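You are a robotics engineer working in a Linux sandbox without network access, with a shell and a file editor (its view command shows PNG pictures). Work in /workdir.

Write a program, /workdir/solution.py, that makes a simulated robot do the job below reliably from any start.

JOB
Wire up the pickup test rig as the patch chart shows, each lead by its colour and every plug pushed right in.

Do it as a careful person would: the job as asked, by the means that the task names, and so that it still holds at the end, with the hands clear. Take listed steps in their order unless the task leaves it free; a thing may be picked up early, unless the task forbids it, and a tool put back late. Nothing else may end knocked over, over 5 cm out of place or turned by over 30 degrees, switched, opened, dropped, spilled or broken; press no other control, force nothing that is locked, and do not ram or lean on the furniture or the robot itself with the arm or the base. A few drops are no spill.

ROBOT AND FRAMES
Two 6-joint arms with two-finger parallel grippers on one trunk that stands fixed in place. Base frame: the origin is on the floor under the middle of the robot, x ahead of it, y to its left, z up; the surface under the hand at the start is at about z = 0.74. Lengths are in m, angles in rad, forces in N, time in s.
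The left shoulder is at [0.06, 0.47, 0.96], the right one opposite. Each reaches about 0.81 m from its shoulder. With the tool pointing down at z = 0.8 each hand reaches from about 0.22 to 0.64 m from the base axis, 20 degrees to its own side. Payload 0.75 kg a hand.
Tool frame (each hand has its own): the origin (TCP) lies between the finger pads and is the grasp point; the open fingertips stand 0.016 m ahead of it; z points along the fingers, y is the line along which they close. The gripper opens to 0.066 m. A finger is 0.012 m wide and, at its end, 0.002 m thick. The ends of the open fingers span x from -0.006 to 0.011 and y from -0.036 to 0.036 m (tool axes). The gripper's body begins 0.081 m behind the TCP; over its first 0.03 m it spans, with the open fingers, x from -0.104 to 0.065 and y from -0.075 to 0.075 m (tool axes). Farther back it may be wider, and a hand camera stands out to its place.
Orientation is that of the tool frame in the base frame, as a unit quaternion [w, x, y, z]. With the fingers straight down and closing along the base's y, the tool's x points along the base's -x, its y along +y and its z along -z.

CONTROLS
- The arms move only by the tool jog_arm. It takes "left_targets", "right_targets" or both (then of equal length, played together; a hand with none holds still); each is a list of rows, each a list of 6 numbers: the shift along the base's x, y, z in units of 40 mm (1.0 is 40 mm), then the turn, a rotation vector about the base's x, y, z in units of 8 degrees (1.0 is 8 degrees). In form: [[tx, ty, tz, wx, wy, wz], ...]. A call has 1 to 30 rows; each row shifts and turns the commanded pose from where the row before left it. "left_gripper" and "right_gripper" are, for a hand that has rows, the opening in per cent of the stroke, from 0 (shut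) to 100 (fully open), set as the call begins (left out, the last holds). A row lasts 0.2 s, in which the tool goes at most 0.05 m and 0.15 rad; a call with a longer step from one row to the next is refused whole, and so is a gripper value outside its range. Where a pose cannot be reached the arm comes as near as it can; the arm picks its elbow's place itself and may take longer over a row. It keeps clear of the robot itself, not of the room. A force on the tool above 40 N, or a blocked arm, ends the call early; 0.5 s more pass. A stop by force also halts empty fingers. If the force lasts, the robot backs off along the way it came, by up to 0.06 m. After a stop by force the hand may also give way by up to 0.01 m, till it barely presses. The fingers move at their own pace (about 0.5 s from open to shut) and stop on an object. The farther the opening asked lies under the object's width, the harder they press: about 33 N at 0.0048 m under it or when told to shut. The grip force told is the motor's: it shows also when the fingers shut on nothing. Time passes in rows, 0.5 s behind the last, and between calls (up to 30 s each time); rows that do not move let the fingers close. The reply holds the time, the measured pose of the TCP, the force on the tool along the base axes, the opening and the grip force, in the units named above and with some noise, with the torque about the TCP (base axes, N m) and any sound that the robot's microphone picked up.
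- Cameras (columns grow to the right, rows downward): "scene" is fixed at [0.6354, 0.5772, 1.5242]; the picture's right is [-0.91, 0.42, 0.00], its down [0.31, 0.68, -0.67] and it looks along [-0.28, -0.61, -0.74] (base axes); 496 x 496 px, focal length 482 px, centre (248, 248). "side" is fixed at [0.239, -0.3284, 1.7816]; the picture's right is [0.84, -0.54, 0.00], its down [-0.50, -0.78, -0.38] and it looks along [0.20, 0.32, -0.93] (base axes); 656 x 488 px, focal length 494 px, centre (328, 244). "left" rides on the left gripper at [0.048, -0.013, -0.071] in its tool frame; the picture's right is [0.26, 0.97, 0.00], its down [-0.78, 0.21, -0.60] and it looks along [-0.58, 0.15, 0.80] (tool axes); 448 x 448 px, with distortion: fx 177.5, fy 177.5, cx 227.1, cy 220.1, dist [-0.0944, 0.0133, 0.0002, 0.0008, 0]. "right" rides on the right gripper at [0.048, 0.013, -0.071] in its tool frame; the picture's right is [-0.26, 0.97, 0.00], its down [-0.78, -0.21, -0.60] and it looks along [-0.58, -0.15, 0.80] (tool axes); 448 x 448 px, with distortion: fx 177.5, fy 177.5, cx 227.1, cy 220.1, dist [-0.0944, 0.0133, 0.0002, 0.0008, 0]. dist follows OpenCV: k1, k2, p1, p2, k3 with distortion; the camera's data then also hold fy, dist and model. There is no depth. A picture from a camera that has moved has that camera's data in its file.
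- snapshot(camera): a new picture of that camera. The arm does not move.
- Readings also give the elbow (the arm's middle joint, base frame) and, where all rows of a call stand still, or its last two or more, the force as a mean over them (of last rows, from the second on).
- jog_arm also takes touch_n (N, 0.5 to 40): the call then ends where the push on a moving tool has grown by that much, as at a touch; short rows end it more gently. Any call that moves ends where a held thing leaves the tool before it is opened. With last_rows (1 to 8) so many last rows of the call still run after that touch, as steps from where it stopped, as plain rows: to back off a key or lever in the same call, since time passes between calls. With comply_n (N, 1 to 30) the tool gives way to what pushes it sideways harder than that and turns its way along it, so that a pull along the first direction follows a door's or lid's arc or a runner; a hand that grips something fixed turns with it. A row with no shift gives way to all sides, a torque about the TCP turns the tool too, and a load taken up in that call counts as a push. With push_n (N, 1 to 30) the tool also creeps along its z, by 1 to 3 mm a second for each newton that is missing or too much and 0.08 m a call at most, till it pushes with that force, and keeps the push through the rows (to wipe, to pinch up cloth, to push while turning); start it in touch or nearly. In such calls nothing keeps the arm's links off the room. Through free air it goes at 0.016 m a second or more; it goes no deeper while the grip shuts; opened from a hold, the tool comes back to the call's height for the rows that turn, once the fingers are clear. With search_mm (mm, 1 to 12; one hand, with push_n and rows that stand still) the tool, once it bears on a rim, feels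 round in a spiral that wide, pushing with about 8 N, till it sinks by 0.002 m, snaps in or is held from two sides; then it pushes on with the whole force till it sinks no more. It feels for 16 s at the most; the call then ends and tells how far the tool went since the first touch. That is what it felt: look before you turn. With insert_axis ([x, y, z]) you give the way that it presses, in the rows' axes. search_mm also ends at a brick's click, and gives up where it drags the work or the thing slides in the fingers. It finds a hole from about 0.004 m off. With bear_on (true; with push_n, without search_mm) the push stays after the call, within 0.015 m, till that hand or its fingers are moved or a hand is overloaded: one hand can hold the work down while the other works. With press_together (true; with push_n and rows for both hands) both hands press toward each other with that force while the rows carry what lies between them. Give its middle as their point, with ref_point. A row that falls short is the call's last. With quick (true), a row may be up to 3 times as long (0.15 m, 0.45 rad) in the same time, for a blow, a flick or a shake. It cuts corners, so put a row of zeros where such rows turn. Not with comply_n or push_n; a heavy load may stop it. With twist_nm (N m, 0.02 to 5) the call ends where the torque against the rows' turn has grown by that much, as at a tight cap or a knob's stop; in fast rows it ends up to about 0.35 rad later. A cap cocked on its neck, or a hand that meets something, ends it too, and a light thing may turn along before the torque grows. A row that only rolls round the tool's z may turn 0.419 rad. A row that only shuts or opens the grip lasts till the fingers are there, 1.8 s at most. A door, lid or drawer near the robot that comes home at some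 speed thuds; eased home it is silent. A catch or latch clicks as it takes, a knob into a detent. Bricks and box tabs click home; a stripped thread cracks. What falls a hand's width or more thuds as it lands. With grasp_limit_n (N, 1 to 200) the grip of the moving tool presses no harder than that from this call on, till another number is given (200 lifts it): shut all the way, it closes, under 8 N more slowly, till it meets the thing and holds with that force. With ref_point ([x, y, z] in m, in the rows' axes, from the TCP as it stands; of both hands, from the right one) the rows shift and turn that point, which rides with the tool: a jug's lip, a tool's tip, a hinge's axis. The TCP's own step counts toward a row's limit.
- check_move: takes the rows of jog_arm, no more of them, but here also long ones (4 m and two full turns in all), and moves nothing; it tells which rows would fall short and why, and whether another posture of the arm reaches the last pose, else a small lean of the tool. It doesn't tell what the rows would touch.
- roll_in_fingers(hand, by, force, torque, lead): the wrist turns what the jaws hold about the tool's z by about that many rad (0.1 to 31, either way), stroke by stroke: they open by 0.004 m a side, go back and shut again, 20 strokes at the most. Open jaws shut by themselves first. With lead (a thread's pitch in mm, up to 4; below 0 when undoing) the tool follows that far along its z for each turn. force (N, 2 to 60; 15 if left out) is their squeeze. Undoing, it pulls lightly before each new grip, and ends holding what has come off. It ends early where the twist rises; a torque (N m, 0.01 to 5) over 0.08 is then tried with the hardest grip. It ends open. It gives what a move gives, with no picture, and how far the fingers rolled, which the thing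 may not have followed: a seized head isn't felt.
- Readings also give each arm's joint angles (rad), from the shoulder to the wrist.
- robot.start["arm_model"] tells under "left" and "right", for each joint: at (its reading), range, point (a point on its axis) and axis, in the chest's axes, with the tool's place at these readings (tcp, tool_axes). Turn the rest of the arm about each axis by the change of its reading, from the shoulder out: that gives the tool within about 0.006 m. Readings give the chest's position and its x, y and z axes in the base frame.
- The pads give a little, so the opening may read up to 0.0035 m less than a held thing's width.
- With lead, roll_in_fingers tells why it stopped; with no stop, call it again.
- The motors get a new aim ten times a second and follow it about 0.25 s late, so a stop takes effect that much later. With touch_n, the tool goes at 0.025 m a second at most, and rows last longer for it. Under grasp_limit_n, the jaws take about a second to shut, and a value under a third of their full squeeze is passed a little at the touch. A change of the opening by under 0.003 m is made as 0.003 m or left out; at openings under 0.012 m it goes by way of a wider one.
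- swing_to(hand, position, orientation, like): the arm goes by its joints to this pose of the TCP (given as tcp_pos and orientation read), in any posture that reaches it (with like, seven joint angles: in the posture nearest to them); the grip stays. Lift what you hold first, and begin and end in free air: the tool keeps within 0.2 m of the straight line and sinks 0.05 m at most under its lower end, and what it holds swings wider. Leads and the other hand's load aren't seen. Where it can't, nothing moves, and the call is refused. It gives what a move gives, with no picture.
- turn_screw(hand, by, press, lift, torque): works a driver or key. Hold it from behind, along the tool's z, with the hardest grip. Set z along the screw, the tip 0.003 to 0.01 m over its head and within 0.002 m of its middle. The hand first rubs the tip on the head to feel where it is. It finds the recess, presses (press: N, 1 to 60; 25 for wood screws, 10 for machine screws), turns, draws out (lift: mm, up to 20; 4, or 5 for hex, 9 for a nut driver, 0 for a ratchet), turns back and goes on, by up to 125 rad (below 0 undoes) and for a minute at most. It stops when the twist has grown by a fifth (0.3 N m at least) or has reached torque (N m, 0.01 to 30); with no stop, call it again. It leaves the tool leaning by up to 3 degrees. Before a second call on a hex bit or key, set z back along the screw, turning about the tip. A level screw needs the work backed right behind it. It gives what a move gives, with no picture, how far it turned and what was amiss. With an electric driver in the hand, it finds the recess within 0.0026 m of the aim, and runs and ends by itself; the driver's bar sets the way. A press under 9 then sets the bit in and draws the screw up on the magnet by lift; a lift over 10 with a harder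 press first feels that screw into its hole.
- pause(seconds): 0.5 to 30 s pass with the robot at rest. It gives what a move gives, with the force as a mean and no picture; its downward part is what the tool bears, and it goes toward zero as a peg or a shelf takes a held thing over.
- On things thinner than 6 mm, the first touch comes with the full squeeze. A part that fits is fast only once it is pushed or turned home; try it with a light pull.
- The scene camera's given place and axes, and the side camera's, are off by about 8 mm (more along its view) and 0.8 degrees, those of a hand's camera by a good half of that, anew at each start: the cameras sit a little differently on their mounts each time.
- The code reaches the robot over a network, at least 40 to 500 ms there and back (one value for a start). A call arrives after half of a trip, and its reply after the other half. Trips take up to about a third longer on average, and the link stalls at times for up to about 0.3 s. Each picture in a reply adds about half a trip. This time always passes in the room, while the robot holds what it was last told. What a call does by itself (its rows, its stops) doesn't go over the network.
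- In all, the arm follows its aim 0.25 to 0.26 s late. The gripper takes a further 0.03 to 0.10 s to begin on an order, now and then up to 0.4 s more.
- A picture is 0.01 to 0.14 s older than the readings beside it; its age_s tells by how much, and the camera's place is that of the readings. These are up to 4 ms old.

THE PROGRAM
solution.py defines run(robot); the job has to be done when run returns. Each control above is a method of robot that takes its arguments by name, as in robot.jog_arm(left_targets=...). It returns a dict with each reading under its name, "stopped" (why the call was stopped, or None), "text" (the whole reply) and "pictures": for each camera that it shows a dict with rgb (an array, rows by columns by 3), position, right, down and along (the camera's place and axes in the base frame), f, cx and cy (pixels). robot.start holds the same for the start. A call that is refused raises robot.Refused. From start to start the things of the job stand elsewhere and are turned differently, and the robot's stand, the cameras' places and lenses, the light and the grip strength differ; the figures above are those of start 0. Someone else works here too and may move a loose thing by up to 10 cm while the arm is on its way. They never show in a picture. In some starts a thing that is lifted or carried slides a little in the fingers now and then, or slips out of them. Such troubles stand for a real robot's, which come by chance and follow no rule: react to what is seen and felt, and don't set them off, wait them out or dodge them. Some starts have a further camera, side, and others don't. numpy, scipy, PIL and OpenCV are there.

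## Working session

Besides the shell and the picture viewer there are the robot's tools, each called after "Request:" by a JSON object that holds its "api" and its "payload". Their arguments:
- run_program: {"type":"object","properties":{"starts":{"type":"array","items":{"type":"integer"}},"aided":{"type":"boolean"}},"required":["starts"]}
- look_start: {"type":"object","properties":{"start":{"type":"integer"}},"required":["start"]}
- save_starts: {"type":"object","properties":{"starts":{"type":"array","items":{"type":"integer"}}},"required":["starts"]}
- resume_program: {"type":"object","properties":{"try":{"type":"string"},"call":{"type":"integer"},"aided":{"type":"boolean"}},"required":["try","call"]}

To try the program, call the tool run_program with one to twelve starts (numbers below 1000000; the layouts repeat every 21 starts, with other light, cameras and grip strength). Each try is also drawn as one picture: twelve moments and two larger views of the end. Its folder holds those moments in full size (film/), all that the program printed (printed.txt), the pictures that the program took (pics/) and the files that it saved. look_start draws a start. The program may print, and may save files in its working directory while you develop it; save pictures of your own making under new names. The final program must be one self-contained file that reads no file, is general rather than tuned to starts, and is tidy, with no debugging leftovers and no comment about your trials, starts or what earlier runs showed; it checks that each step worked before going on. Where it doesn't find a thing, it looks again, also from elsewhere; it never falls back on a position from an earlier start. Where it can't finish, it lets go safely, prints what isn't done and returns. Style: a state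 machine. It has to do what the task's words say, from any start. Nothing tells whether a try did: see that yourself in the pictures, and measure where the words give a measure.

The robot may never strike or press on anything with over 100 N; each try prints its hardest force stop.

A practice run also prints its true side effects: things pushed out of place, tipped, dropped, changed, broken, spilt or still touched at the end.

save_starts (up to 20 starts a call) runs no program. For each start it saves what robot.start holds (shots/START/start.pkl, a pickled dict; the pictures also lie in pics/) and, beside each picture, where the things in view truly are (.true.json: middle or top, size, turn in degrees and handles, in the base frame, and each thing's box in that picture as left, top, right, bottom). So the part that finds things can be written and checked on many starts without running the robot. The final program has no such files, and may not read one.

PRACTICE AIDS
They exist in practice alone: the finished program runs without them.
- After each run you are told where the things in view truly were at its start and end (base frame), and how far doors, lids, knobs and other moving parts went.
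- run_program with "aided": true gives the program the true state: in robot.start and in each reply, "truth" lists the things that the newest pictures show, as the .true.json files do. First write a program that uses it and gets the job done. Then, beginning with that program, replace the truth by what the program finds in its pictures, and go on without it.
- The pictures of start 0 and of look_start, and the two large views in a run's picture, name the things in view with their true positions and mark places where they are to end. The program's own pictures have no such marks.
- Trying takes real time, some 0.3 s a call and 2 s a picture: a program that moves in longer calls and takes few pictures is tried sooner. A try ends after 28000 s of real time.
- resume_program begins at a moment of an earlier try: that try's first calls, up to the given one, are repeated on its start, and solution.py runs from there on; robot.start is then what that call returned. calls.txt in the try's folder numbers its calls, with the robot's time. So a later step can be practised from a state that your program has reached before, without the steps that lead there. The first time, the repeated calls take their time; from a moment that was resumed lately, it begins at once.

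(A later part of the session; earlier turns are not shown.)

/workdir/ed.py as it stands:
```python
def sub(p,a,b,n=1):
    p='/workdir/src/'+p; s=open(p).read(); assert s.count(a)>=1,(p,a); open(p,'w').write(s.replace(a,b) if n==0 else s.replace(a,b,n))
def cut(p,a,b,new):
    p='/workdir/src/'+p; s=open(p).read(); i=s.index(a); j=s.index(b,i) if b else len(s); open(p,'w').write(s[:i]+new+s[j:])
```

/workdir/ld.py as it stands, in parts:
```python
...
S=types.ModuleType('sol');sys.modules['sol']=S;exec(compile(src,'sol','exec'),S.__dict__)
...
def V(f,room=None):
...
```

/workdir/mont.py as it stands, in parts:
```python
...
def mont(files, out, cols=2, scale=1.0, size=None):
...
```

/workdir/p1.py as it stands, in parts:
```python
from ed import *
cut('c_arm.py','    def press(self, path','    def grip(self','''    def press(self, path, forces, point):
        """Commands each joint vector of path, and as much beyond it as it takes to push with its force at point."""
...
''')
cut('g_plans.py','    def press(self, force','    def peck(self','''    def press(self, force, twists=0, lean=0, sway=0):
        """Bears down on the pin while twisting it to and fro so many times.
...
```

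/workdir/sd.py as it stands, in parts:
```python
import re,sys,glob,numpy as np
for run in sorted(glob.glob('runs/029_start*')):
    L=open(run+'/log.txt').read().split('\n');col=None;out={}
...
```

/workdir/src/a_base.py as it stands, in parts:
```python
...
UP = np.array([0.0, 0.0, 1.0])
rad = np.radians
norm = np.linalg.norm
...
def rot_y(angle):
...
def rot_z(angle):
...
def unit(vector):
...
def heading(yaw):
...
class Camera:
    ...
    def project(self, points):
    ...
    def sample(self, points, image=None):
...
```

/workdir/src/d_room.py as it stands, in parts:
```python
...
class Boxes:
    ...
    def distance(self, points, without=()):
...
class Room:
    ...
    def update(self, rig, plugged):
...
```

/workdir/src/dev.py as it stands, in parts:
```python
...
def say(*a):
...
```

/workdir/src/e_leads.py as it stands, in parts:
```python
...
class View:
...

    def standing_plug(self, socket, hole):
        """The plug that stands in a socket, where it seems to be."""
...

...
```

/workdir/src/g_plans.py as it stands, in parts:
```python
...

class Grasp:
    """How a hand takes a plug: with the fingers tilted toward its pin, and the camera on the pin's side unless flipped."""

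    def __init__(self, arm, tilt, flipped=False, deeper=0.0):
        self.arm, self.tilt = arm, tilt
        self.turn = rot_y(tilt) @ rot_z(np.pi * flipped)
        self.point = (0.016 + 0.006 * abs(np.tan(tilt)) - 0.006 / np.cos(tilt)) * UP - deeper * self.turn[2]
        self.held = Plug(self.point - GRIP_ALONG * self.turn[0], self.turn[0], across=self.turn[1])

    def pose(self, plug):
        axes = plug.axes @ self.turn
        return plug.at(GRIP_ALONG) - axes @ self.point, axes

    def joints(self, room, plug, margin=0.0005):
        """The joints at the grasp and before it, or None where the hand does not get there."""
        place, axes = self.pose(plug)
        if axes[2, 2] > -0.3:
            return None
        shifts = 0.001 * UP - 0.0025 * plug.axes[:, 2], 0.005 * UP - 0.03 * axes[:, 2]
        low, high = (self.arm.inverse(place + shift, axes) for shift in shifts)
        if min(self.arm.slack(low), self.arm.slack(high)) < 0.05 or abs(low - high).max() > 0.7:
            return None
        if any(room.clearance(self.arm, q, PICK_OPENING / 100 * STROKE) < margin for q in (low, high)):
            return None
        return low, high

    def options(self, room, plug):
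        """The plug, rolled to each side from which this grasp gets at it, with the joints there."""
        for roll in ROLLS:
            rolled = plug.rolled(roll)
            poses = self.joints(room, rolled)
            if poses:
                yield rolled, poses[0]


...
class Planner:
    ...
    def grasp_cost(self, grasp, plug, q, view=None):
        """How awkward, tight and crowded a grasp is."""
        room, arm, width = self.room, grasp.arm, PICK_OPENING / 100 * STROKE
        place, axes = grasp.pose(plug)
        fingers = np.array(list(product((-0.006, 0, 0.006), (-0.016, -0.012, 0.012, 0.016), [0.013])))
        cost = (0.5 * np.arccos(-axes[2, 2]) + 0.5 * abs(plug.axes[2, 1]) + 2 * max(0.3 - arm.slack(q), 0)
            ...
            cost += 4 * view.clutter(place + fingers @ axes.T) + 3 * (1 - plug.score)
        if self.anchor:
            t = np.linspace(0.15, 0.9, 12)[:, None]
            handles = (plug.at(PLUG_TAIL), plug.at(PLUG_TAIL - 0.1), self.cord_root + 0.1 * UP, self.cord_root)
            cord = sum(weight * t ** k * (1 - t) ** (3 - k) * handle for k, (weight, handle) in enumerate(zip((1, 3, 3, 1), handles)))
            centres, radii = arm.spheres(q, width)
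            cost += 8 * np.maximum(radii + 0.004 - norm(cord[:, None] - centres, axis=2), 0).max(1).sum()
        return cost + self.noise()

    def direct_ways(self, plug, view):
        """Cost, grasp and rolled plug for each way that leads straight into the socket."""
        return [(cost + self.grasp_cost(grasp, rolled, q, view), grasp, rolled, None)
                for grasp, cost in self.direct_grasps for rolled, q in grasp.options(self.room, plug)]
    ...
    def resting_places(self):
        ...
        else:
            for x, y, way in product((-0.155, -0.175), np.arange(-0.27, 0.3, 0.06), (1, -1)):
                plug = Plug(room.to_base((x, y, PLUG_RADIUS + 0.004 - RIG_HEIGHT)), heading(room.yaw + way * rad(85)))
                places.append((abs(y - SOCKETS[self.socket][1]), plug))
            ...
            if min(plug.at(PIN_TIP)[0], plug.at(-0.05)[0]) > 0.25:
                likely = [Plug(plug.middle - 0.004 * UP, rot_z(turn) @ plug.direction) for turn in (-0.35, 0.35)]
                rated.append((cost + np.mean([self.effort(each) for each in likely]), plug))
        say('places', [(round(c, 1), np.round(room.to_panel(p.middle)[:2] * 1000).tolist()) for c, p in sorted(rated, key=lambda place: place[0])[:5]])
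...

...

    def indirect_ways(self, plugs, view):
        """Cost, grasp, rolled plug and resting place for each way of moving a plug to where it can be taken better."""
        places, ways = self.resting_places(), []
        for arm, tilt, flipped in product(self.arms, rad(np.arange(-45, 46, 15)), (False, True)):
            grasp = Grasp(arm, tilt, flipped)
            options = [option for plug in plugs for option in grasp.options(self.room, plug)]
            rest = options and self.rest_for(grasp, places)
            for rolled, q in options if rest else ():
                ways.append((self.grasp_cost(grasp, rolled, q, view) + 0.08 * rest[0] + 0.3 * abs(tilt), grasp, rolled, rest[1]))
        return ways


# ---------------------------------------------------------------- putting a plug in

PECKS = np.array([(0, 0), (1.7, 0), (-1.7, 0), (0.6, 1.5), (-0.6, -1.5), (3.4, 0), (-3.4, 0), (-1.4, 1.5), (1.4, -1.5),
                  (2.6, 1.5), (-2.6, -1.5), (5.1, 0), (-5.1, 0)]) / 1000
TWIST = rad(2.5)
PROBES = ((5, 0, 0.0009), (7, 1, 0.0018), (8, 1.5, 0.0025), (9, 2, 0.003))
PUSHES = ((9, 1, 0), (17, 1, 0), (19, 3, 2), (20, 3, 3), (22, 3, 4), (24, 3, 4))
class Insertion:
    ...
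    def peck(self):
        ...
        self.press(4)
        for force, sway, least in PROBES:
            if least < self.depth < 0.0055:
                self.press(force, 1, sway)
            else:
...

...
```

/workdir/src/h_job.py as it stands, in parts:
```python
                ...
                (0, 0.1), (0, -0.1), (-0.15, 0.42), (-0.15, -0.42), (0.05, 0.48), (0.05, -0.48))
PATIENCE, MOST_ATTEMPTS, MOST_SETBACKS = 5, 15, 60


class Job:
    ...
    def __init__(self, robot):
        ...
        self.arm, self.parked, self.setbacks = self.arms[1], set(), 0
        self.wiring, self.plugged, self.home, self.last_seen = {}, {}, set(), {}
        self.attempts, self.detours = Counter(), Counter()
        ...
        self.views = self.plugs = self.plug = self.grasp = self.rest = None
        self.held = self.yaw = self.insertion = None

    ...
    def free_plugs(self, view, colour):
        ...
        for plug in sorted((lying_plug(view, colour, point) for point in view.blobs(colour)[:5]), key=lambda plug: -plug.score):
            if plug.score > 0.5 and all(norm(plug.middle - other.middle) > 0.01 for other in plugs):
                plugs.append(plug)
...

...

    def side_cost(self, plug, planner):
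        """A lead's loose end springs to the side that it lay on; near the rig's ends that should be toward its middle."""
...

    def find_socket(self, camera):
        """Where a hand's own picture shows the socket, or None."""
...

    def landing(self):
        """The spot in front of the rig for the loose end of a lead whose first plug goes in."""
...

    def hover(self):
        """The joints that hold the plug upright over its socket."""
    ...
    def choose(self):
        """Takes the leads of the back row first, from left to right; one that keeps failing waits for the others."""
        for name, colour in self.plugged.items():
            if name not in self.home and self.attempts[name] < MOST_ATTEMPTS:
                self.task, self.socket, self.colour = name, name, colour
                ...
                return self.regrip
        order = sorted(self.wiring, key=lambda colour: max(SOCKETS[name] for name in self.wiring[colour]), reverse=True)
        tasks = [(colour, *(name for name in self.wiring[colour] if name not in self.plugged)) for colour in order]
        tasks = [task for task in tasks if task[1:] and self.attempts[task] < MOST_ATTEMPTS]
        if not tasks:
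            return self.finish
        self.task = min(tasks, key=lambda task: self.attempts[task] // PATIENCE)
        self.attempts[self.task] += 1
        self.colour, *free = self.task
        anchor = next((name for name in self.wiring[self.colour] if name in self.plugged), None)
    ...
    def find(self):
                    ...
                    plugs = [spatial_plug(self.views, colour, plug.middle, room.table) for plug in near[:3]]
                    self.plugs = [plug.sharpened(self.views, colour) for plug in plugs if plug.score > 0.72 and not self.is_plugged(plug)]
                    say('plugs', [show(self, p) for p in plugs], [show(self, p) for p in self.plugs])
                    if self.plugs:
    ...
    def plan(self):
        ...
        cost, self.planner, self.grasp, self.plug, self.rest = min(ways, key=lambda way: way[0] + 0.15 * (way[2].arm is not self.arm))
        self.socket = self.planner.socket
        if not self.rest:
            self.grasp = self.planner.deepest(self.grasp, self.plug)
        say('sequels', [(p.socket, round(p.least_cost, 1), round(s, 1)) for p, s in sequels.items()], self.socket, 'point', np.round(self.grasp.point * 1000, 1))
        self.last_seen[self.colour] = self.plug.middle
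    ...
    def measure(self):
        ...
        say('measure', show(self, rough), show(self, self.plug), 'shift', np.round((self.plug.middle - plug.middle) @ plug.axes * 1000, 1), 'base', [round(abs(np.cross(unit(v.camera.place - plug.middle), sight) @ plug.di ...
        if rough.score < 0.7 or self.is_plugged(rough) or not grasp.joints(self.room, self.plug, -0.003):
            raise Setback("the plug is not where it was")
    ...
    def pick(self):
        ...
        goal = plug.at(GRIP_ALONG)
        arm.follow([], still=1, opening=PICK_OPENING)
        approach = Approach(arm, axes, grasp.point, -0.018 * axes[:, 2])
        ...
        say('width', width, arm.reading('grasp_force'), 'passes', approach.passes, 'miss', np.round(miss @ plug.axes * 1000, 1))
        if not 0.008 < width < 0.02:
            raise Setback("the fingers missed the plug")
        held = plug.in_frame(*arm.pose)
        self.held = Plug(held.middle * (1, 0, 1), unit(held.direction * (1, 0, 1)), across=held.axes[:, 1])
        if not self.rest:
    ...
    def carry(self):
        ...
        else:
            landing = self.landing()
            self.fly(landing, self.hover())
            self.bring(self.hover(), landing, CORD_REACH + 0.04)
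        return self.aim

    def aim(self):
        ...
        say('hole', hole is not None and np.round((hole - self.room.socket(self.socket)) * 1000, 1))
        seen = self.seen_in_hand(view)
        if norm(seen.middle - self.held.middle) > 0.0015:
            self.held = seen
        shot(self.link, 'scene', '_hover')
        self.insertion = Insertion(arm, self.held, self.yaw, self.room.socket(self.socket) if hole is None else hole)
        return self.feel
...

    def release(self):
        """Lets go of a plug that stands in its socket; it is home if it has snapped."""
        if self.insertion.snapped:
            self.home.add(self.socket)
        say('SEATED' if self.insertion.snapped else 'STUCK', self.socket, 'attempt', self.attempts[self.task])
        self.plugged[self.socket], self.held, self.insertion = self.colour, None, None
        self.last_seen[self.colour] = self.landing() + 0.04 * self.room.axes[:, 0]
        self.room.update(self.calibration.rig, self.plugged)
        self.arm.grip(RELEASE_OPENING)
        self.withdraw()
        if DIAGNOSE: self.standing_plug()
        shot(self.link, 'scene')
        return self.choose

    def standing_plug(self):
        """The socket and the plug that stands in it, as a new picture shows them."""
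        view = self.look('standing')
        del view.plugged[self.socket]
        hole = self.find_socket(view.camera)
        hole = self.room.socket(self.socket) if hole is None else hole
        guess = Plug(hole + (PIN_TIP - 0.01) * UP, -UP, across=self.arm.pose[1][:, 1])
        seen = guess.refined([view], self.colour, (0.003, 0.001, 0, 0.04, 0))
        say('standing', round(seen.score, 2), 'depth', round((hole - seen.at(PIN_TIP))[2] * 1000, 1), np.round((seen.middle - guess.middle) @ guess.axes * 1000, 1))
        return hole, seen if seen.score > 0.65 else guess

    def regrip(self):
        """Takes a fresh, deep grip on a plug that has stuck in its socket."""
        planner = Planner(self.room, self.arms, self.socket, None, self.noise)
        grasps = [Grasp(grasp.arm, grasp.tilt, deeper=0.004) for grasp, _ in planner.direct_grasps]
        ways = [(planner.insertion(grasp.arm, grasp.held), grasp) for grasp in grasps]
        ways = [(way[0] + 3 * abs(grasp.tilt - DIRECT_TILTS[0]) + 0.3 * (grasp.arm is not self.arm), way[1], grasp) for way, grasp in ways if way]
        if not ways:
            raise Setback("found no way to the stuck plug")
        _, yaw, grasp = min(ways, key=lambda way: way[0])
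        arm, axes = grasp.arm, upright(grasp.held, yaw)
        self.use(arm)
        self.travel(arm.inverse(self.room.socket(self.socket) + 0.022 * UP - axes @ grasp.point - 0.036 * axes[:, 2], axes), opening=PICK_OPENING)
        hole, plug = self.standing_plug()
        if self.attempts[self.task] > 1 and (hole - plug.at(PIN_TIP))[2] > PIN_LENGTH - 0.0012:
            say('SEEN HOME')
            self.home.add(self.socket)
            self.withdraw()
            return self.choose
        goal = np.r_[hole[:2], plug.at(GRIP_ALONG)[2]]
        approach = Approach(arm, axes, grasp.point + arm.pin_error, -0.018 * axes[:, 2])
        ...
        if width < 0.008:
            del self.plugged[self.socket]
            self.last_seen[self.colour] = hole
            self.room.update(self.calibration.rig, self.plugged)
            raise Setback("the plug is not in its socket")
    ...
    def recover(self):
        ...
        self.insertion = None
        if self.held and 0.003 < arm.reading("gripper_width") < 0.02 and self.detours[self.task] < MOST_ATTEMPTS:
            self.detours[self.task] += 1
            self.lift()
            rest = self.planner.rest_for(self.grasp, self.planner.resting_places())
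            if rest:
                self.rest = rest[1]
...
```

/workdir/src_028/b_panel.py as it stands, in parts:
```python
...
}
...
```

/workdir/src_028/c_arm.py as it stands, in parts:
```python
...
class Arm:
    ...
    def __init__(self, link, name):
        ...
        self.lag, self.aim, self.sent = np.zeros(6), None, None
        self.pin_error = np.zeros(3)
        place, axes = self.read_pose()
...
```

```bash
cd /workdir && time OMP_NUM_THREADS=1 python3 rod3.py "table('METER','TONE OUT',[],['TONE IN','VOLUME OUT'],(-5,),(0,),(0.04,0.08))" "table('SWITCH OUT','VOLUME IN',['MIDDLE','BRIDGE','SWITCH 3'],['VOLUME OUT','TONE IN'],(18,),(15,),(0.04,0,-0.045))" "table('VOLUME IN','SWITCH OUT',['MIDDLE','BRIDGE','SWITCH 3'],['VOLUME OUT','TONE IN'],(10,),(15,),(0.045,0,-0.045))" "table('VOLUME OUT','TONE IN',['BRIDGE','VOLUME IN','TONE OUT'],[],(10,),(0,),(0.045,0,-0.045))" "table('TONE IN','VOLUME OUT',['BRIDGE','VOLUME IN','TONE OUT'],[],(0,),(10,),(0.045,0,-0.045))" | sed -E 's/ +/ /g'; cd /workdir; python3 sd.py red purple green | cut -c1-150
```

```text
METER y1 -5 side 1 dy 0.04 y2 0 own1 22/ 22 loose -37 own2 22 later 48/ 48 low 12 over 44/ 44
METER y1 -5 side 1 dy 0.08 y2 0 own1 20/ 22 loose -46 own2 22 later 48/ 48 low 12 over 44/ 44
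METER y1 -5 side -1 dy 0.04 y2 0 own1 22/ 22 loose 8 own2 22 later 36/ 46 low 20 over 23/ 25
METER y1 -5 side -1 dy 0.08 y2 0 own1 22/ 22 loose -3 own2 22 later 36/ 46 low 20 over 22/ 24
SWITCH O y1 18 side 1 dy 0.04 y2 15 own1 4/ 14 loose -29 own2 22 later 48/ 48 low 17 over 44/ 44
SWITCH O y1 18 side 1 dy 0 y2 15 own1 7/ 19 loose -14 own2 22 later 48/ 48 low 16 over 44/ 44
SWITCH O y1 18 side 1 dy -0.045 y2 15 own1 22/ 22 loose 0 own2 22 later 48/ 48 low 15 over 44/ 44
SWITCH O y1 18 side -1 dy 0.04 y2 15 own1 22/ 22 loose 10 own2 22 later 48/ 48 low 34 over 44/ 44
SWITCH O y1 18 side -1 dy 0 y2 15 own1 18/ 22 loose 23 own2 22 later 48/ 48 low 34 over 44/ 44
SWITCH O y1 18 side -1 dy -0.045 y2 15 own1 6/ 22 loose 34 own2 22 later 48/ 48 low 23 over 44/ 44
VOLUME I y1 10 side 1 dy 0.045 y2 15 own1 11/ 18 loose -35 own2 22 later 48/ 48 low 21 over 43/ 44
VOLUME I y1 10 side 1 dy 0 y2 15 own1 11/ 22 loose -19 own2 22 later 48/ 48 low 28 over 42/ 44
VOLUME I y1 10 side 1 dy -0.045 y2 15 own1 22/ 22 loose -2 own2 22 later 48/ 48 low 31 over 42/ 44
VOLUME I y1 10 side -1 dy 0.045 y2 15 own1 22/ 22 loose 6 own2 22 later 48/ 48 low 18 over 44/ 44
VOLUME I y1 10 side -1 dy 0 y2 15 own1 9/ 22 loose 21 own2 22 later 48/ 48 low 14 over 44/ 44
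VOLUME I y1 10 side -1 dy -0.045 y2 15 own1 3/ 20 loose 32 own2 22 later 48/ 48 low 11 over 44/ 44
VOLUME O y1 10 side 1 dy 0.045 y2 0 own1 11/ 18 loose -35 own2 22 later 99/ 99 low 17 over 99/ 99
VOLUME O y1 10 side 1 dy 0 y2 0 own1 11/ 22 loose -19 own2 22 later 99/ 99 low 17 over 99/ 99
VOLUME O y1 10 side 1 dy -0.045 y2 0 own1 22/ 22 loose -2 own2 22 later 99/ 99 low 17 over 99/ 99
VOLUME O y1 10 side -1 dy 0.045 y2 0 own1 22/ 22 loose 4 own2 22 later 99/ 99 low 34 over 99/ 99
VOLUME O y1 10 side -1 dy 0 y2 0 own1 9/ 22 loose 21 own2 22 later 99/ 99 low 34 over 99/ 99
VOLUME O y1 10 side -1 dy -0.045 y2 0 own1 3/ 20 loose 32 own2 22 later 99/ 99 low 22 over 99/ 99
TONE IN y1 0 side 1 dy 0.045 y2 10 own1 10/ 22 loose -38 own2 22 later 99/ 99 low 22 over 99/ 99
TONE IN y1 0 side 1 dy 0 y2 10 own1 16/ 22 loose -28 own2 22 later 99/ 99 low 34 over 99/ 99
TONE IN y1 0 side 1 dy -0.045 y2 10 own1 22/ 22 loose -16 own2 22 later 99/ 99 low 34 over 99/ 99
TONE IN y1 0 side -1 dy 0.045 y2 10 own1 18/ 22 loose -1 own2 22 later 99/ 99 low 17 over 99/ 99
TONE IN y1 0 side -1 dy 0 y2 10 own1 1/ 22 loose 15 own2 22 later 99/ 99 low 14 over 99/ 99
TONE IN y1 0 side -1 dy -0.045 y2 10 own1 4/ 17 loose 30 own2 22 later 99/ 99 low 13 over 99/ 99
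start0 red [-150,273 y-125 d-0 partner40] yaw0 NECK [-133,73 y-177 d42 partner-52] yaw0 SWITCH 1
start0 purple LAY[81,-309 y103 d-0 partner-40] [-156,-149 y68 d3 partner-116] yaw-15 METER [-123,-103 y143 d40 partnerNone] yaw-15 TONE OUT
start0 green [-42,-299 y88 d-0 partner-40] yaw-7 VOLUME IN [-138,-3 y-173 d39 partnerNone] yaw7 SWITCH OUT
start1 red [-120,261 y-71 d-0 partner40] yaw0 NECK [-115,123 y-176 d39 partnerNone] yaw0 SWITCH 1
start1 purple [116,-279 y119 d-0 partner-40] yaw60
start1 green 
start11 red [-210,253 y-93 d0 partner40] yaw0 NECK [-116,121 y-177 d40 partnerNone] yaw0 SWITCH 1
start11 purple [53,-291 y96 d0 partner-40] yaw-8 METER [-136,-105 y173 d38 partnerNone] yaw0 TONE OUT
start11 green [8,-327 y86 d0 partner40] yaw15 SWITCH OUT
start13 red [-241,196 y-72 d-0 partner40] yaw7 NECK [-113,106 y-137 d34 partner0] yaw7 SWITCH 1
start13 purple LAY[132,-266 y116 d0 partner-40] [-153,-152 y79 d4 partnerNone] yaw-7 METER [-122,-103 y145 d40 partnerNone] yaw0 TONE OUT
start13 green [25,-294 y104 d-0 partner-40] yaw15 SWITCH OUT [-133,60 y-179 d41 partnerNone] yaw15
start2 red [-22,311 y-94 d0 partner40] yaw0 NECK [-133,86 y-172 d39 partnerNone] yaw0 SWITCH 1
start2 purple [36,-304 y53 d-0 partner-40] yaw-22 METER [-118,-108 y131 d39 partner12] yaw-22 TONE OUT
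start2 green [-52,-277 y88 d-0 partner-19] yaw68 SWITCH OUT [-114,40 y-156 d40 partner0] yaw0 VOLUME IN
start4 red [-225,203 y-70 d-0 partner40] yaw0 NECK [-124,106 y-142 d39 partnerNone] yaw7 SWITCH 1
start4 purple [108,-246 y96 d0 partner-40] yaw0 METER [-128,-101 y-180 d42 partnerNone] yaw0 TONE OUT
start4 green [34,-268 y92 d-0 partner-40] yaw15 SWITCH OUT [-116,36 y-152 d40 partner4] yaw15 VOLUME IN
start5 red [-168,253 y-60 d-0 partner40] yaw0 NECK [-116,123 y-174 d39 partnerNone] yaw0 SWITCH 1
start5 purple [118,-240 y69 d0 partner-40] yaw-7 METER
start5 green 
start8 red [-140,280 y-77 d0 partner40] yaw7 NECK [-126,114 y-152 d36 partnerNone] yaw15 SWITCH 1
start8 purple [227,-204 y73 d0 partner-40] yaw0 METER [-131,-103 y158 d36 partnerNone] yaw0 TONE OUT
start8 green [113,-285 y99 d-0 partner40] yaw22 SWITCH OUT
real	0m43.738s
user	1m25.855s
sys	0m0.121s
```

```bash
cd /workdir && cp -r src src_029 && python3 - <<'E'
from ed import *
# ---- plans
cut('g_plans.py','class Grasp:','    def options(','''class Grasp:
    """How a hand takes a plug: with the fingers tilted toward its pin, and the camera on the pin's side unless flipped.

    With a skew the hand stands askew to the plug, which turns to the fingers as they shut.
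    """

    def __init__(self, arm, tilt, flipped=False, deeper=0.0, skew=0.0):
        self.arm, self.tilt, self.flipped, self.skew = arm, tilt, flipped, skew
        self.opening = PICK_OPENING + 32 * abs(skew)
        self.turn = rot_y(tilt) @ rot_z(np.pi * flipped)
        self.point = (0.016 + 0.006 * abs(np.tan(tilt)) - 0.006 / np.cos(tilt)) * UP - deeper * self.turn[2]
        self.held = Plug(self.point - GRIP_ALONG * self.turn[0], self.turn[0], across=self.turn[1])

    def squared(self):
        return Grasp(self.arm, self.tilt, self.flipped) if self.skew else self

    def pose(self, plug):
        axes = plug.axes @ rot_z(self.skew) @ self.turn
        return plug.at(GRIP_ALONG) - axes @ self.point, axes

    def joints(self, room, plug, margin=0.0005):
        """The joints at the grasp and before it, or None where the hand does not get there."""
        place, axes = self.pose(plug)
        if axes[2, 2] > -0.3:
            return None
        shifts = 0.001 * UP - 0.0025 * plug.axes[:, 2], 0.005 * UP - 0.03 * axes[:, 2]
        low, high = (self.arm.inverse(place + shift, axes) for shift in shifts)
        if min(self.arm.slack(low), self.arm.slack(high)) < 0.06 + 10 * margin or abs(low - high).max() > 0.7:
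            return None
        if any(room.clearance(self.arm, q, self.opening / 100 * STROKE) < margin for q in (low, high)):
            return None
        return low, high

''')
sub('g_plans.py','room, arm, width = self.room, grasp.arm, PICK_OPENING / 100 * STROKE','room, arm, width = self.room, grasp.arm, grasp.opening / 100 * STROKE')
sub('g_plans.py','(-0.016, -0.012, 0.012, 0.016), [0.013])))','np.array([-1.25, -1, 1, 1.25]) * width / 2, [0.013])))')
cut('g_plans.py','    def indirect_ways(','# ---------------------------------------------------------------- putting','''    def indirect_ways(self, plugs, view):
        """Cost, grasp, rolled plug and resting place for each way of moving a plug to where it can be taken better."""
        places, ways = self.resting_places(), []
        for skews in ((0,), (-0.7, -0.35, 0.35, 0.7)):
            for arm, tilt, flipped, skew in product(self.arms, rad(np.arange(-45, 46, 15)), (False, True), skews):
                grasp = Grasp(arm, tilt, flipped, skew=skew)
                options = [option for plug in plugs for option in grasp.options(self.room, plug)]
                rest = options and self.rest_for(grasp.squared(), places)
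                for rolled, q in options if rest else ():
                    cost = self.grasp_cost(grasp, rolled, q, view) + 0.08 * rest[0] + 0.3 * abs(tilt) + abs(skew)
                    ways.append((cost, grasp, rolled, rest[1]))
            if ways:
                break
        return ways


''')
cut('g_plans.py','        if self.anchor:\n            anchor = room.socket','        else:\n            for x, y, way','''        if self.anchor:
            anchor = room.socket(self.anchor)
            for (x, dip), y, swing in product(((-0.145, 0.7), (-0.17, 0.2)), np.arange(-0.135, 0.14, 0.045), (-0.9, 0, 0.9)):
                tip = room.to_base((x, y, 0.005 - RIG_HEIGHT))
                direction = np.cos(dip) * rot_z(swing) @ unit((tip - anchor) * (1, 1, 0)) - np.sin(dip) * UP
                plug = Plug(tip - PIN_TIP * direction, direction)
                cord = np.linspace(anchor, plug.at(PLUG_TAIL), 12) * (1, 1, 0) + (anchor[2] + 0.03) * UP
                crowding = 30 * max(0.035 - room.hard.distance(cord, ["table", "rig", "trimmer 0", "trimmer 1", self.anchor]).min(), 0)
                if norm(plug.at(PLUG_TAIL) - self.cord_root) < CORD_REACH - 0.02:
                    places.append((crowding + 4 * abs(y - SOCKETS[self.anchor][1]) + 0.3 * abs(swing), plug))
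''')
sub('g_plans.py','''                likely = [Plug(plug.middle - 0.004 * UP, rot_z(turn) @ plug.direction) for turn in (-0.35, 0.35)]
''','''                flat = Plug(np.r_[plug.middle[:2], room.table + PLUG_RADIUS], heading(plug.yaw))
                likely = [Plug(each.middle, rot_z(turn) @ each.direction) for each, turn in ((flat, -0.35), (flat, 0.35), (plug, 0))]
''')
sub('g_plans.py','PECKS = np.array([(0, 0), (1.7, 0), (-1.7, 0), (0.6, 1.5), (-0.6, -1.5), (3.4, 0), (-3.4, 0), (-1.4, 1.5), (1.4, -1.5),\n                  (2.6, 1.5), (-2.6, -1.5), (5.1, 0), (-5.1, 0)]) / 1000',
 'PECKS = np.array([(0, 0), (-1.7, 0), (1.7, 0), (-3.4, 0), (0.6, 1.5), (-0.6, -1.5), (3.4, 0), (-1.4, 1.5), (1.4, -1.5),\n                  (-5.1, 0), (2.6, 1.5), (-2.6, -1.5), (5.1, 0)]) / 1000')
sub('g_plans.py','PROBES = ((5, 0, 0.0009), (7, 1, 0.0018), (8, 1.5, 0.0025), (9, 2, 0.003))','PROBES = ((5, 1, 0, 0.0009), (7, 1, 1, 0.0018), (8, 1, 1.5, 0.0025), (9, 1, 2, 0.003), (12, 2, 3, 0.0033))')
sub('g_plans.py','''        for force, sway, least in PROBES:
            if least < self.depth < 0.0055:
                self.press(force, 1, sway)''','''        for force, twists, sway, least in PROBES:
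            if least < self.depth < 0.0055:
                self.press(force, twists, sway)''')
E
python3 - <<'E'
import re,glob,numpy as np
R={'left':[],'right':[]}
for f in glob.glob('/workdir/runs/029*/log.txt'):
    for m in re.finditer(r'PINERR (\w+) \[(.*?)\] drift (\S+) learnt \[(.*?)\] pecks (\d+)',open(f).read()):
        R[m.group(1)].append(np.r_[np.array(m.group(2).split(),float)[:2],np.array(m.group(4).split(),float)[:2],int(m.group(5))])
for k,v in R.items(): v=np.array(v);print(k,len(v),np.median(v,0),v.std(0).round(2),np.bincount(v[:,4].astype(int)))
E
python3 -c "
import json
d=json.load(open('/workdir/shots/0/pics/000_scene.true.json'));d=d if isinstance(d,list) else d['things']
print([(t['name'],t.get('centre'),t.get('yaw')) for t in d if 'plug' not in t['name'] and 'lead' not in t['name']][:4])"; ls /workdir/*.py | xargs -n1 basename | tr '\n' ' '
```

```text
left 24 [-0.4   0.15  0.    0.    1.  ] [0.82 0.31 0.16 0.08 1.  ] [ 0 18  2  3  0  1]
right 47 [-0.8 -0.1  0.5  0.   1. ] [1.16 0.5  0.41 0.17 2.07] [ 0 35  2  5  2  1  0  1  0  0  0  0  0  1]
[]
ba.py cam.py crop.py e.py ed.py exp1.py exp2.py exp3.py exp4.py explib.py fr.py fr2.py gp.py kfit.py kin.py ld.py lib.py mock.py mont.py p1.py panel0.py panel1.py rigview.py rod.py rod2.py rod3.py sd.py solution.py t1.py t10.py t11.py t12.py t2.py t3.py t4.py t5.py t6.py t7.py t8.py t9.py tr.py zoom.py 
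```

```bash
cd /workdir && python3 - <<'E'
from ed import *
sub('c_arm.py','self.pin_error = np.zeros(3)','self.pin_error = np.array([-0.0004, 0, 0.0004])')
# ---- job
sub('h_job.py','PATIENCE, MOST_ATTEMPTS, MOST_SETBACKS = 5, 15, 60','PATIENCE, MOST_ATTEMPTS, MOST_SETBACKS = 5, 15, 60\nHOME_DEPTH = PIN_LENGTH - 0.001')
sub('h_job.py','self.wiring, self.plugged, self.home, self.last_seen = {}, {}, set(), {}','self.wiring, self.plugged, self.last_seen, self.snapped, self.home = {}, {}, {}, set(), set()')
sub('h_job.py','self.held = self.yaw = self.insertion = None','self.held = self.yaw = self.landing = self.insertion = None\n        self.side = self.flights = 0')
cut('h_job.py','    def side_cost(','    def find_socket(','''    def partner_side(self, plug):
        """1 where the lead's other plug lies beside this one on its left, -1 on its right, else 0."""
        offsets = [(other.middle - plug.middle) @ plug.axes for other in self.plugs]
        return next((np.sign(y) for x, y, _ in offsets if abs(x) < 0.03 and 0.025 < abs(y) < 0.06), 0)

    def side_cost(self, plug, planner):
        """A cord curls to the side on which its other plug lay. That should be toward its other socket or the rig's middle."""
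        y = SOCKETS[planner.socket][1]
        other = next(SOCKETS[name][1] for name in self.wiring[self.colour] if name != planner.socket)
        wanted = np.sign(y if abs(y) > 0.13 else y - other)
        return 0 if planner.anchor else 0.75 * (1 - wanted * self.partner_side(plug))

    def least_score(self):
        """How well a plug has to show in the pictures; less with each attempt, since something may lie on it."""
        return max(0.78 - 0.06 * self.attempts[self.task], 0.5)

''')
cut('h_job.py','    def landing(','    def hover(','''    def landing_spot(self):
        """Where in front of the rig to let a lead's loose end down, so that its cord passes well beside the socket."""
        x, y = SOCKETS[self.socket]

        def cost(spot):
            swing = self.yaw - self.room.yaw + np.arctan2(spot - y, x - LANDING_X) - 0.38 * self.side
            return 2 * max(0.8 - abs(swing), 0) + 0.3 * (swing * self.side > 0) + 4 * abs(spot - y) + 15 * max(abs(spot) - 0.1, 0)

        return self.room.to_base((LANDING_X, min(y + np.linspace(-0.08, 0.08, 17), key=cost), -RIG_HEIGHT))

''')
sub('h_job.py','HOME_DEPTH =','LANDING_X = -0.16\nHOME_DEPTH =')
cut('h_job.py','        for name, colour in self.plugged.items():\n            if name not in self.home','        order = sorted(','')
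sub('h_job.py','''        tasks = [task for task in tasks if task[1:] and self.attempts[task] < MOST_ATTEMPTS]
        if not tasks:
            return self.finish
        self.task = min(tasks, key=lambda task: self.attempts[task] // PATIENCE)
        self.attempts[self.task] += 1
''','''        stuck = [name for name in self.plugged if name not in self.home]
        tasks = [task for task in stuck + [task for task in tasks if task[1:]] if self.attempts[task] < MOST_ATTEMPTS]
        if not tasks:
            return self.finish
        self.task = min(tasks, key=self.turn)
        self.attempts[self.task] += 1
        if self.task in stuck:
            self.socket, self.colour = self.task, self.plugged[self.task]
            return self.regrip
''')
sub('h_job.py','    def least_score(self):','''    def turn(self, task):
        """The round in which a task is due. A plug that stays stuck is tried again after each further plug has gone in."""
        if task in self.plugged:
            return max(self.attempts[task] - 1 - (len(self.plugged) - 1 - list(self.plugged).index(task)), 0)
        return self.attempts[task] // PATIENCE

    def least_score(self):''')
sub('h_job.py','if plug.score > 0.72 and not self.is_plugged(plug)]','if plug.score > self.least_score() and not self.is_plugged(plug)]')
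sub('h_job.py','''                    self.plugs = [plug.sharpened(self.views, colour) for plug in plugs if plug.score > self.least_score() and not self.is_plugged(plug)]''','''                    self.plugs = [plug.sharpened(self.views, colour) for plug in plugs
                                  if plug.score > self.least_score() and not self.is_plugged(plug)]''')
sub('h_job.py','if plug.score > 0.5 and all(','if plug.score > 0.45 and all(')
sub('h_job.py','if rough.score < 0.7 or','if rough.score < self.least_score() - 0.02 or')
sub('h_job.py','''        self.socket = self.planner.socket
''','''        self.socket, self.side, self.flights = self.planner.socket, self.partner_side(self.plug), 0
''')
sub('h_job.py',"'point', np.round(self.grasp.point * 1000, 1))","'point', np.round(self.grasp.point * 1000, 1), 'side', self.side, 'skew', self.grasp.skew)")
sub('h_job.py','arm.follow([], still=1, opening=PICK_OPENING)','arm.follow([], still=1, opening=grasp.opening)')
sub('h_job.py','''        held = plug.in_frame(*arm.pose)
''','''        held, self.grasp = plug.in_frame(*arm.pose), grasp.squared()
''')
sub('h_job.py','if not 0.008 < width < 0.02:','if not 0.008 < width < 0.028:')
sub('h_job.py','0.003 < arm.reading("gripper_width") < 0.02 and','0.003 < arm.reading("gripper_width") < 0.028 and')
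sub('h_job.py','''            landing = self.landing()
            self.fly(landing, self.hover())
            self.bring(self.hover(), landing, CORD_REACH + 0.04)
        return self.aim
''','''            self.landing = self.landing_spot()
            return self.drape
        return self.aim

    def drape(self):
        """Lets a lead's loose end down at its landing spot, and takes the held plug on to its socket."""
        say('landing', np.round(self.room.to_panel(self.landing) * 1000))
        self.flights += 1
        self.fly(self.landing, self.hover())
        self.bring(self.hover(), self.landing, CORD_REACH + 0.04)
        return self.aim
''')
sub('h_job.py','''        seen = self.seen_in_hand(view)
        if norm(seen.middle''','''        hole = self.room.socket(self.socket) if hole is None else hole
        beside = view.cord_beside(self.colour, hole, self.yaw)
        say('cords', {c: round(view.cord_beside(c, hole, self.yaw) * 1000) for c in self.wiring if abs(view.cord_beside(c, hole, self.yaw)) < 0.03})
        if abs(beside) < 0.008 and not self.planner.anchor and self.flights < 3:
            say('REFLY')
            away = np.sign(beside if abs(beside) > 0.002 else -self.room.to_panel(self.landing)[1])
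            self.landing = self.landing + 0.05 * away * self.room.axes[:, 1]
            return self.drape
        seen = self.seen_in_hand(view)
        if norm(seen.middle''')
sub('h_job.py','self.yaw, self.room.socket(self.socket) if hole is None else hole)','self.yaw, hole)')
cut('h_job.py','    def release(self):','    def regrip(self):','''    def release(self):
        """Lets go of a plug that stands in its socket."""
        if self.insertion.snapped:
            self.snapped.add(self.socket)
        say('SNAP' if self.insertion.snapped else 'STUCK', self.socket, 'attempt', self.attempts[self.task])
        if self.socket not in self.plugged and self.landing is not None:
            self.last_seen[self.colour] = self.landing + 0.04 * self.room.axes[:, 0]
        self.plugged[self.socket], self.held, self.insertion = self.colour, None, None
        self.room.update(self.calibration.rig, self.plugged)
        self.arm.grip(RELEASE_OPENING)
        self.withdraw()
        return self.inspect

    def inspect(self):
        """Checks whether the plug just let go is right in."""
        if self.is_home(*self.standing_plug()):
            say('SEATED', self.socket, 'attempt', self.attempts[self.task])
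            self.home.add(self.socket)
        shot(self.link, 'scene')
        return self.choose

    def standing_plug(self):
        """The socket and the plug that stands in it, as a new picture shows them."""
        view = self.look('standing')
        hole = self.find_socket(view.camera)
        plug = view.standing_plug(self.socket, self.room.socket(self.socket) if hole is None else hole)
        say('standing', round(plug.score, 2), 'depth', hole is not None and round((hole - plug.at(PIN_TIP))[2] * 1000, 1))
        if hole is None or plug.score < 0.8:
            hole = self.room.socket(self.socket) if hole is None else hole
            return hole, Plug(hole + (PIN_TIP - 0.01) * UP, -UP)
        return hole, plug

    def is_home(self, hole, plug):
        """A plug is home if it has snapped and is not seen to stand high, or if it is seen right in after further pushes."""
        deep, pushes = (hole - plug.at(PIN_TIP))[2] > HOME_DEPTH, self.attempts[self.socket]
        if self.socket in self.snapped:
            return deep or not plug.score or pushes > PATIENCE
        return deep and pushes > 1

''')
sub('h_job.py','''        if self.attempts[self.task] > 1 and (hole - plug.at(PIN_TIP))[2] > PIN_LENGTH - 0.0012:
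            say('SEEN HOME')
            self.home.add(self.socket)
            self.withdraw()
            return self.choose
''','')
sub('h_job.py','''            del self.plugged[self.socket]
''','''            del self.plugged[self.socket]
            self.snapped.discard(self.socket)
''')
sub('h_job.py','''            rest = self.planner.rest_for(self.grasp, self.planner.resting_places())
''','''            rest = self.planner.rest_for(self.grasp, self.planner.resting_places() + [self.plug])
''')
sub('e_leads.py','    def standing_plug(self, socket, hole):','''    def cord_beside(self, colour, hole, yaw):
        """How far to the left of a socket a cord lies on the panel, for a hand that faces yaw."""
        offsets = np.arange(-0.03, 0.0301, 0.001)
        points = hole + offsets[:, None] * heading(yaw + np.pi / 2) + np.array([0.001, 0.003, 0.005])[:, None, None] * UP
        covered = np.convolve(self.camera.sample(points, self.colour_map(colour)).mean(0), np.ones(3) / 3, "same") > 0.5
        return min(offsets[covered], key=abs, default=np.inf)

    def standing_plug(self, socket, hole):''')
sub('h_job.py',"{c: round(view.cord_beside(c, hole, self.yaw) * 1000) for","{c: round(float(view.cord_beside(c, hole, self.yaw)) * 1000) for")
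E
cat > t20.py <<'E'
from ld import *
import re
S.say=lambda *a:None
from mont import mont
ims=[];al=[]
for run in sorted(glob.glob('runs/029_start*')):
    log=open(run+'/log.txt').read()
    for f in sorted(glob.glob(run+'/views/*_hover.pkl')):
        n=int(f.split('/')[-1][:4]);m=[x for x in re.finditer(r'\[(\d+)\] == aim (\w+) (.*) (left|right) t',log) if int(x.group(1))<n][-1]
        col,sock=m.group(2),m.group(3);v=V(f);room=v.room
        hm=re.search(r'\[(%d|%d)\] hole \[(.*?)\]'%(n,n+1),log)
        if not hm: continue
        hole=room.socket(sock)+np.array(hm.group(2).split(),float)/1000;z=v.camera.extra['pose'][1][:,2];yaw=np.arctan2(z[1],z[0])
        r={c:round(float(v.cord_beside(c,hole,yaw))*1000) for c in (*HUES,'white') if abs(v.cord_beside(c,hole,yaw))<0.012}
        al.append(r)
        if r:
            p=v.camera.project(hole);a=cv2.getRectSubPix(v.camera.rgb,(110,110),tuple(map(float,p)))[::-1,::-1,::-1];a=cv2.resize((255*(a/255.)**0.7).astype(np.uint8),None,fx=2,fy=2)
            cv2.putText(a,f'{run[14:]} {col} {sock}',(2,12),0,0.4,(0,255,255),1);cv2.putText(a,str(r),(2,212),0,0.4,(0,255,255),1);ims.append(a)
print(len(al),len(ims));mont(ims[:30],'m.png',6)
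E
python3 t20.py; python3 -c "
import json
d=json.load(open('/workdir/shots/0/pics/000_side.true.json'));print(type(d),d.keys() if isinstance(d,dict) else '')
d=d if isinstance(d,list) else d['things']
print(set(t['name'] for t in d))"
```

```text
73 7
<class 'dict'> dict_keys(['time_s', 'things'])
{'white plug', 'blue patch lead', 'green patch lead', 'red patch lead', 'yellow plug', 'yellow patch lead', 'blue plug', 'purple patch lead', 'white patch lead', 'green plug', 'red plug'}
```

View /workdir/m.png

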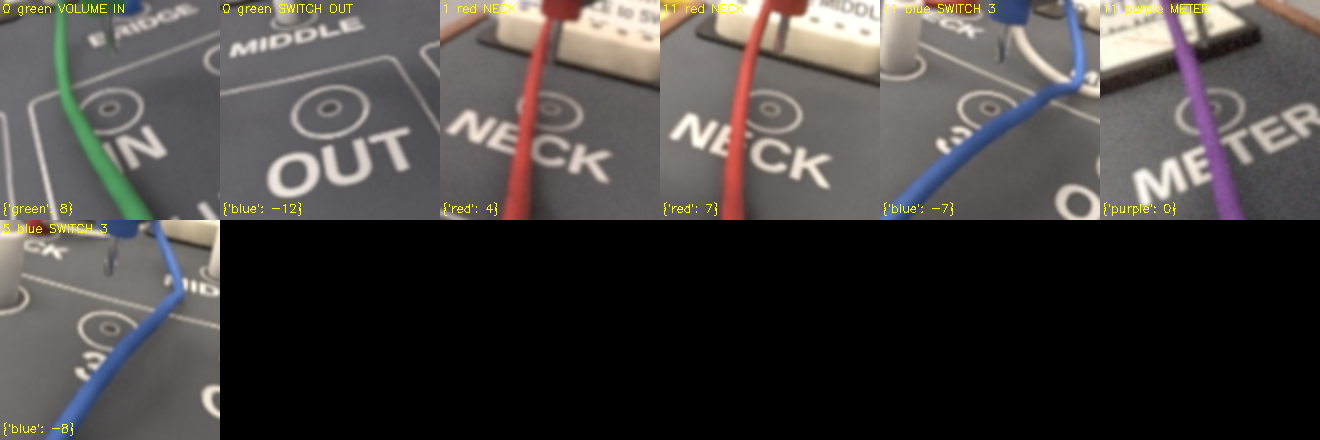

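```bash
cd /workdir && python3 - <<'E'
from ed import *
sub('e_leads.py','''        covered = np.convolve(self.camera.sample(points, self.colour_map(colour)).mean(0), np.ones(3) / 3, "same") > 0.5
        return min(offsets[covered], key=abs, default=np.inf)''','''        profile = np.convolve(self.camera.sample(points, self.colour_map(colour)).mean(0), np.ones(3) / 3, "same")
        return min(offsets[profile > np.median(profile) + 0.45], key=abs, default=np.inf)''')
sub('h_job.py','if abs(beside) < 0.008 and','if abs(beside) < 0.0075 and')
E
cat > t21.py <<'E'
from ld import *
import json,time,re
S.say=lambda *a:None
l,job,st=pickle.load(open(sorted(glob.glob('runs/029_start4/ck/*'),key=lambda f:int(f.split('/')[-1][:-4]))[-1],'rb'))
for s in (2,4,11,6,10,13,16,20):
    d=[t for f in glob.glob(f'shots/{s}/pics/*scene.true.json') for t in json.load(open(f))['things'] if t['name']=='yellow plug']
    plugs=[Plug(np.array(t['centre'])+(0,0,job.room.table-0.74),-heading(rad(t['yaw'])),0.9) for t in d]
    t0=time.time();P=Planner(job.room,job.arms,'TONE IN',None,lambda:0);W=P.indirect_ways(plugs,None)
    if not W: print(s,'none');continue
    c,g,p,r=min(W,key=lambda w:w[0]);print(s,len(W),round(c,2),g.arm.name,round(np.degrees(g.tilt)),g.flipped,g.skew,p.middle,round(np.degrees(np.arcsin(p.axes[2,1]))),job.room.to_panel(r.middle),round(np.degrees(r.yaw)),round(time.time()-t0,1))
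t0=time.time();P=Planner(job.room,job.arms,'TONE IN','VOLUME OUT',lambda:0)
for r in P.resting_places()[:4]:print(job.room.to_panel(r.middle),round(np.degrees(r.yaw-job.room.yaw)),round(np.degrees(r.dip)),round(P.effort(r),1))
print(time.time()-t0)
E
python3 t21.py
cat > t22.py <<'E'
from ld import *
import re
for run in sorted(glob.glob('runs/029_start*')):
    log=open(run+'/log.txt').read()
    for f in sorted(glob.glob(run+'/views/*white_wide.pkl')):
        n=int(f.split('/')[-1][:4]);m=re.search(r'\[%d\] guesses (.*)'%n,log);v=V(f)
        old=re.findall(r' s ([\d.]+)>',m.group(1));new=[round(float(p.score),2) for p in Job.free_plugs(None,v,'white')]
        print(run[14:],n,*old,'|',*new,end='  ;  ')
    print()
E
python3 t22.py
```

```text
2 8 1.5 left 45 False -0.35 [0.65   0.226  0.7426] 0 [-0.175 -0.15  -0.032] -91 1.5
4 2 1.74 left 45 False -0.7 [0.666  0.186  0.7426] 0 [-0.175 -0.15  -0.032] -91 1.3
11 4 1.42 left 45 False -0.35 [0.685  0.171  0.7426] 0 [-0.175 -0.15  -0.032] -91 1.1
6 21 1.27 left -15 False 0.35 [0.62   0.235  0.7426] 0 [-0.155 -0.09  -0.032] 79 1.4
10 14 1.35 left -30 False 0.35 [0.627  0.223  0.7426] 0 [-0.155 -0.09  -0.032] 79 1.4
13 6 1.17 left 45 False 0 [0.603  0.217  0.7426] 0 [-0.175 -0.15  -0.032] -91 0.9
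16 4 1.5 left 15 True 0 [0.605  0.226  0.7426] 0 [-0.175 -0.09  -0.032] -91 0.9
20 9 1.14 left 45 False 0 [0.639  0.21   0.7446] -15 [-0.175 -0.15  -0.032] -91 1.0
[-0.1623 -0.0243 -0.0318] 108 11 0.7
[-0.1669 -0.1097 -0.0318] -97 11 0.6
[-0.1687  0.0196 -0.0318] 93 11 0.6
[-0.1459  0.0251 -0.0203] 87 40 0.4
0.8940529823303223
0 115 0.95 0.94 0.85 | 0.95 0.94 0.85  ;  0 149 0.85 | 0.85  ;  
1 173 0.95 0.94 | 0.95 0.94  ;  1 226 0.88 0.59 | 0.88 0.59  ;  
11 125 0.95 0.94 | 0.95 0.94  ;  11 175 0.89 | 0.89  ;  
13 126 0.95 0.95 | 0.95 0.95  ;  13 157 0.89 | 0.89 0.68  ;  
2 110 0.94 0.94 | 0.94 0.94  ;  2 157 0.87 | 0.87  ;  
4 148 0.94 0.93 | 0.94 0.93  ;  4 190 0.87 | 0.87  ;  
5 122 0.94 0.94 | 0.94 0.94  ;  5 176 0.89 | 0.89  ;  5 251 0.91 | 0.94  ;  5 269 0.88 | 0.88  ;  
8 120 0.95 0.95 | 0.95 0.95  ;  8 159 0.89 | 0.89  ;  
```

```bash
cd /workdir && python3 - <<'E'
from ed import *
sub('g_plans.py','for skews in ((0,), (-0.7, -0.35, 0.35, 0.7)):','for skews in ((0,), (-0.7, -0.35, 0.35, 0.7), (-0.95, 0.95)):')
E
cat > t23.py <<'E'
from ld import *
import re,sys
from mont import mont
ims=[]
for run in sorted(glob.glob('runs/029_start*')):
    log=open(run+'/log.txt').read()
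    for f in sorted(glob.glob(run+'/views/*white_standing.pkl')):
        n=int(f.split('/')[-1][:4]);m=[x for x in re.finditer(r'\[(\d+)\] (SEATED|STUCK) (.*) attempt',log) if int(x.group(1))<n][-1]
        sock=m.group(3);v=V(f);room=v.room;cam=v.camera
        exp=cam.in_frame(room.origin,room.axes);fo=track_panel(exp,(8,4),(0.003,0.006))
        if not fo or sock not in v.plugged: continue
        hole=cam.place+cam.axes@fo[0].axes.T@(np.r_[SOCKETS[sock],0]-fo[0].place)
        p=v.standing_plug(sock,hole);d=(hole-p.at(PIN_TIP))[2]*1000
        print(run[14:],m.group(2)[:2],round(p.score,2),round(d,1),end=' ; ')
        c=tuple(map(float,cam.project(hole+0.016*UP)));a=cv2.getRectSubPix(cam.rgb,(90,120),c)[::-1,::-1,::-1];e=v.evidence('white');b=cv2.getRectSubPix((np.dstack([1-e[...,1],e[...,0],e[...,0]])*255).astype(np.uint8),(90,120),c)[::-1,::-1]
        a=cv2.resize(np.hstack([a,b]),None,fx=1.6,fy=1.6);cv2.putText(a,f'{m.group(2)} {d:.1f} {p.score:.2f}',(2,12),0,0.4,(0,255,255),1);ims.append(a)
mont(ims[:15],'m.png',5)
E
python3 t23.py
```

```text
0 SE 0.25 9.9 ; 0 ST 0.08 8.1 ; 0 ST 0.04 9.4 ; 0 SE 0.21 13.8 ; 1 ST 0.26 15.8 ; 1 ST 0.37 15.4 ; 1 SE 0.28 17.8 ; 1 ST 0.3 27.7 ; 1 ST 0.36 31.6 ; 1 SE 0.44 30.7 ; 11 ST 0.07 10.0 ; 11 ST 0.17 6.8 ; 11 SE 0.14 7.3 ; 11 ST 0.62 11.4 ; 11 ST 0.59 13.8 ; 11 SE 0.78 10.4 ; 13 SE 0.5 17.2 ; 13 SE 0.36 28.7 ; 2 ST 0.33 1.2 ; 2 ST 0.37 5.8 ; 2 SE 0.47 2.7 ; 2 SE 0.36 29.2 ; 4 SE 0.19 10.2 ; 4 SE 0.82 12.3 ; 5 SE 0.26 28.2 ; 5 ST 0.18 4.4 ; 5 ST 0.16 22.6 ; 5 ST 0.61 20.6 ; 5 ST 0.62 20.3 ; 5 SE 0.75 20.4 ; 8 SE 0.83 9.1 ; 8 SE 0.14 8.5 ; 
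```

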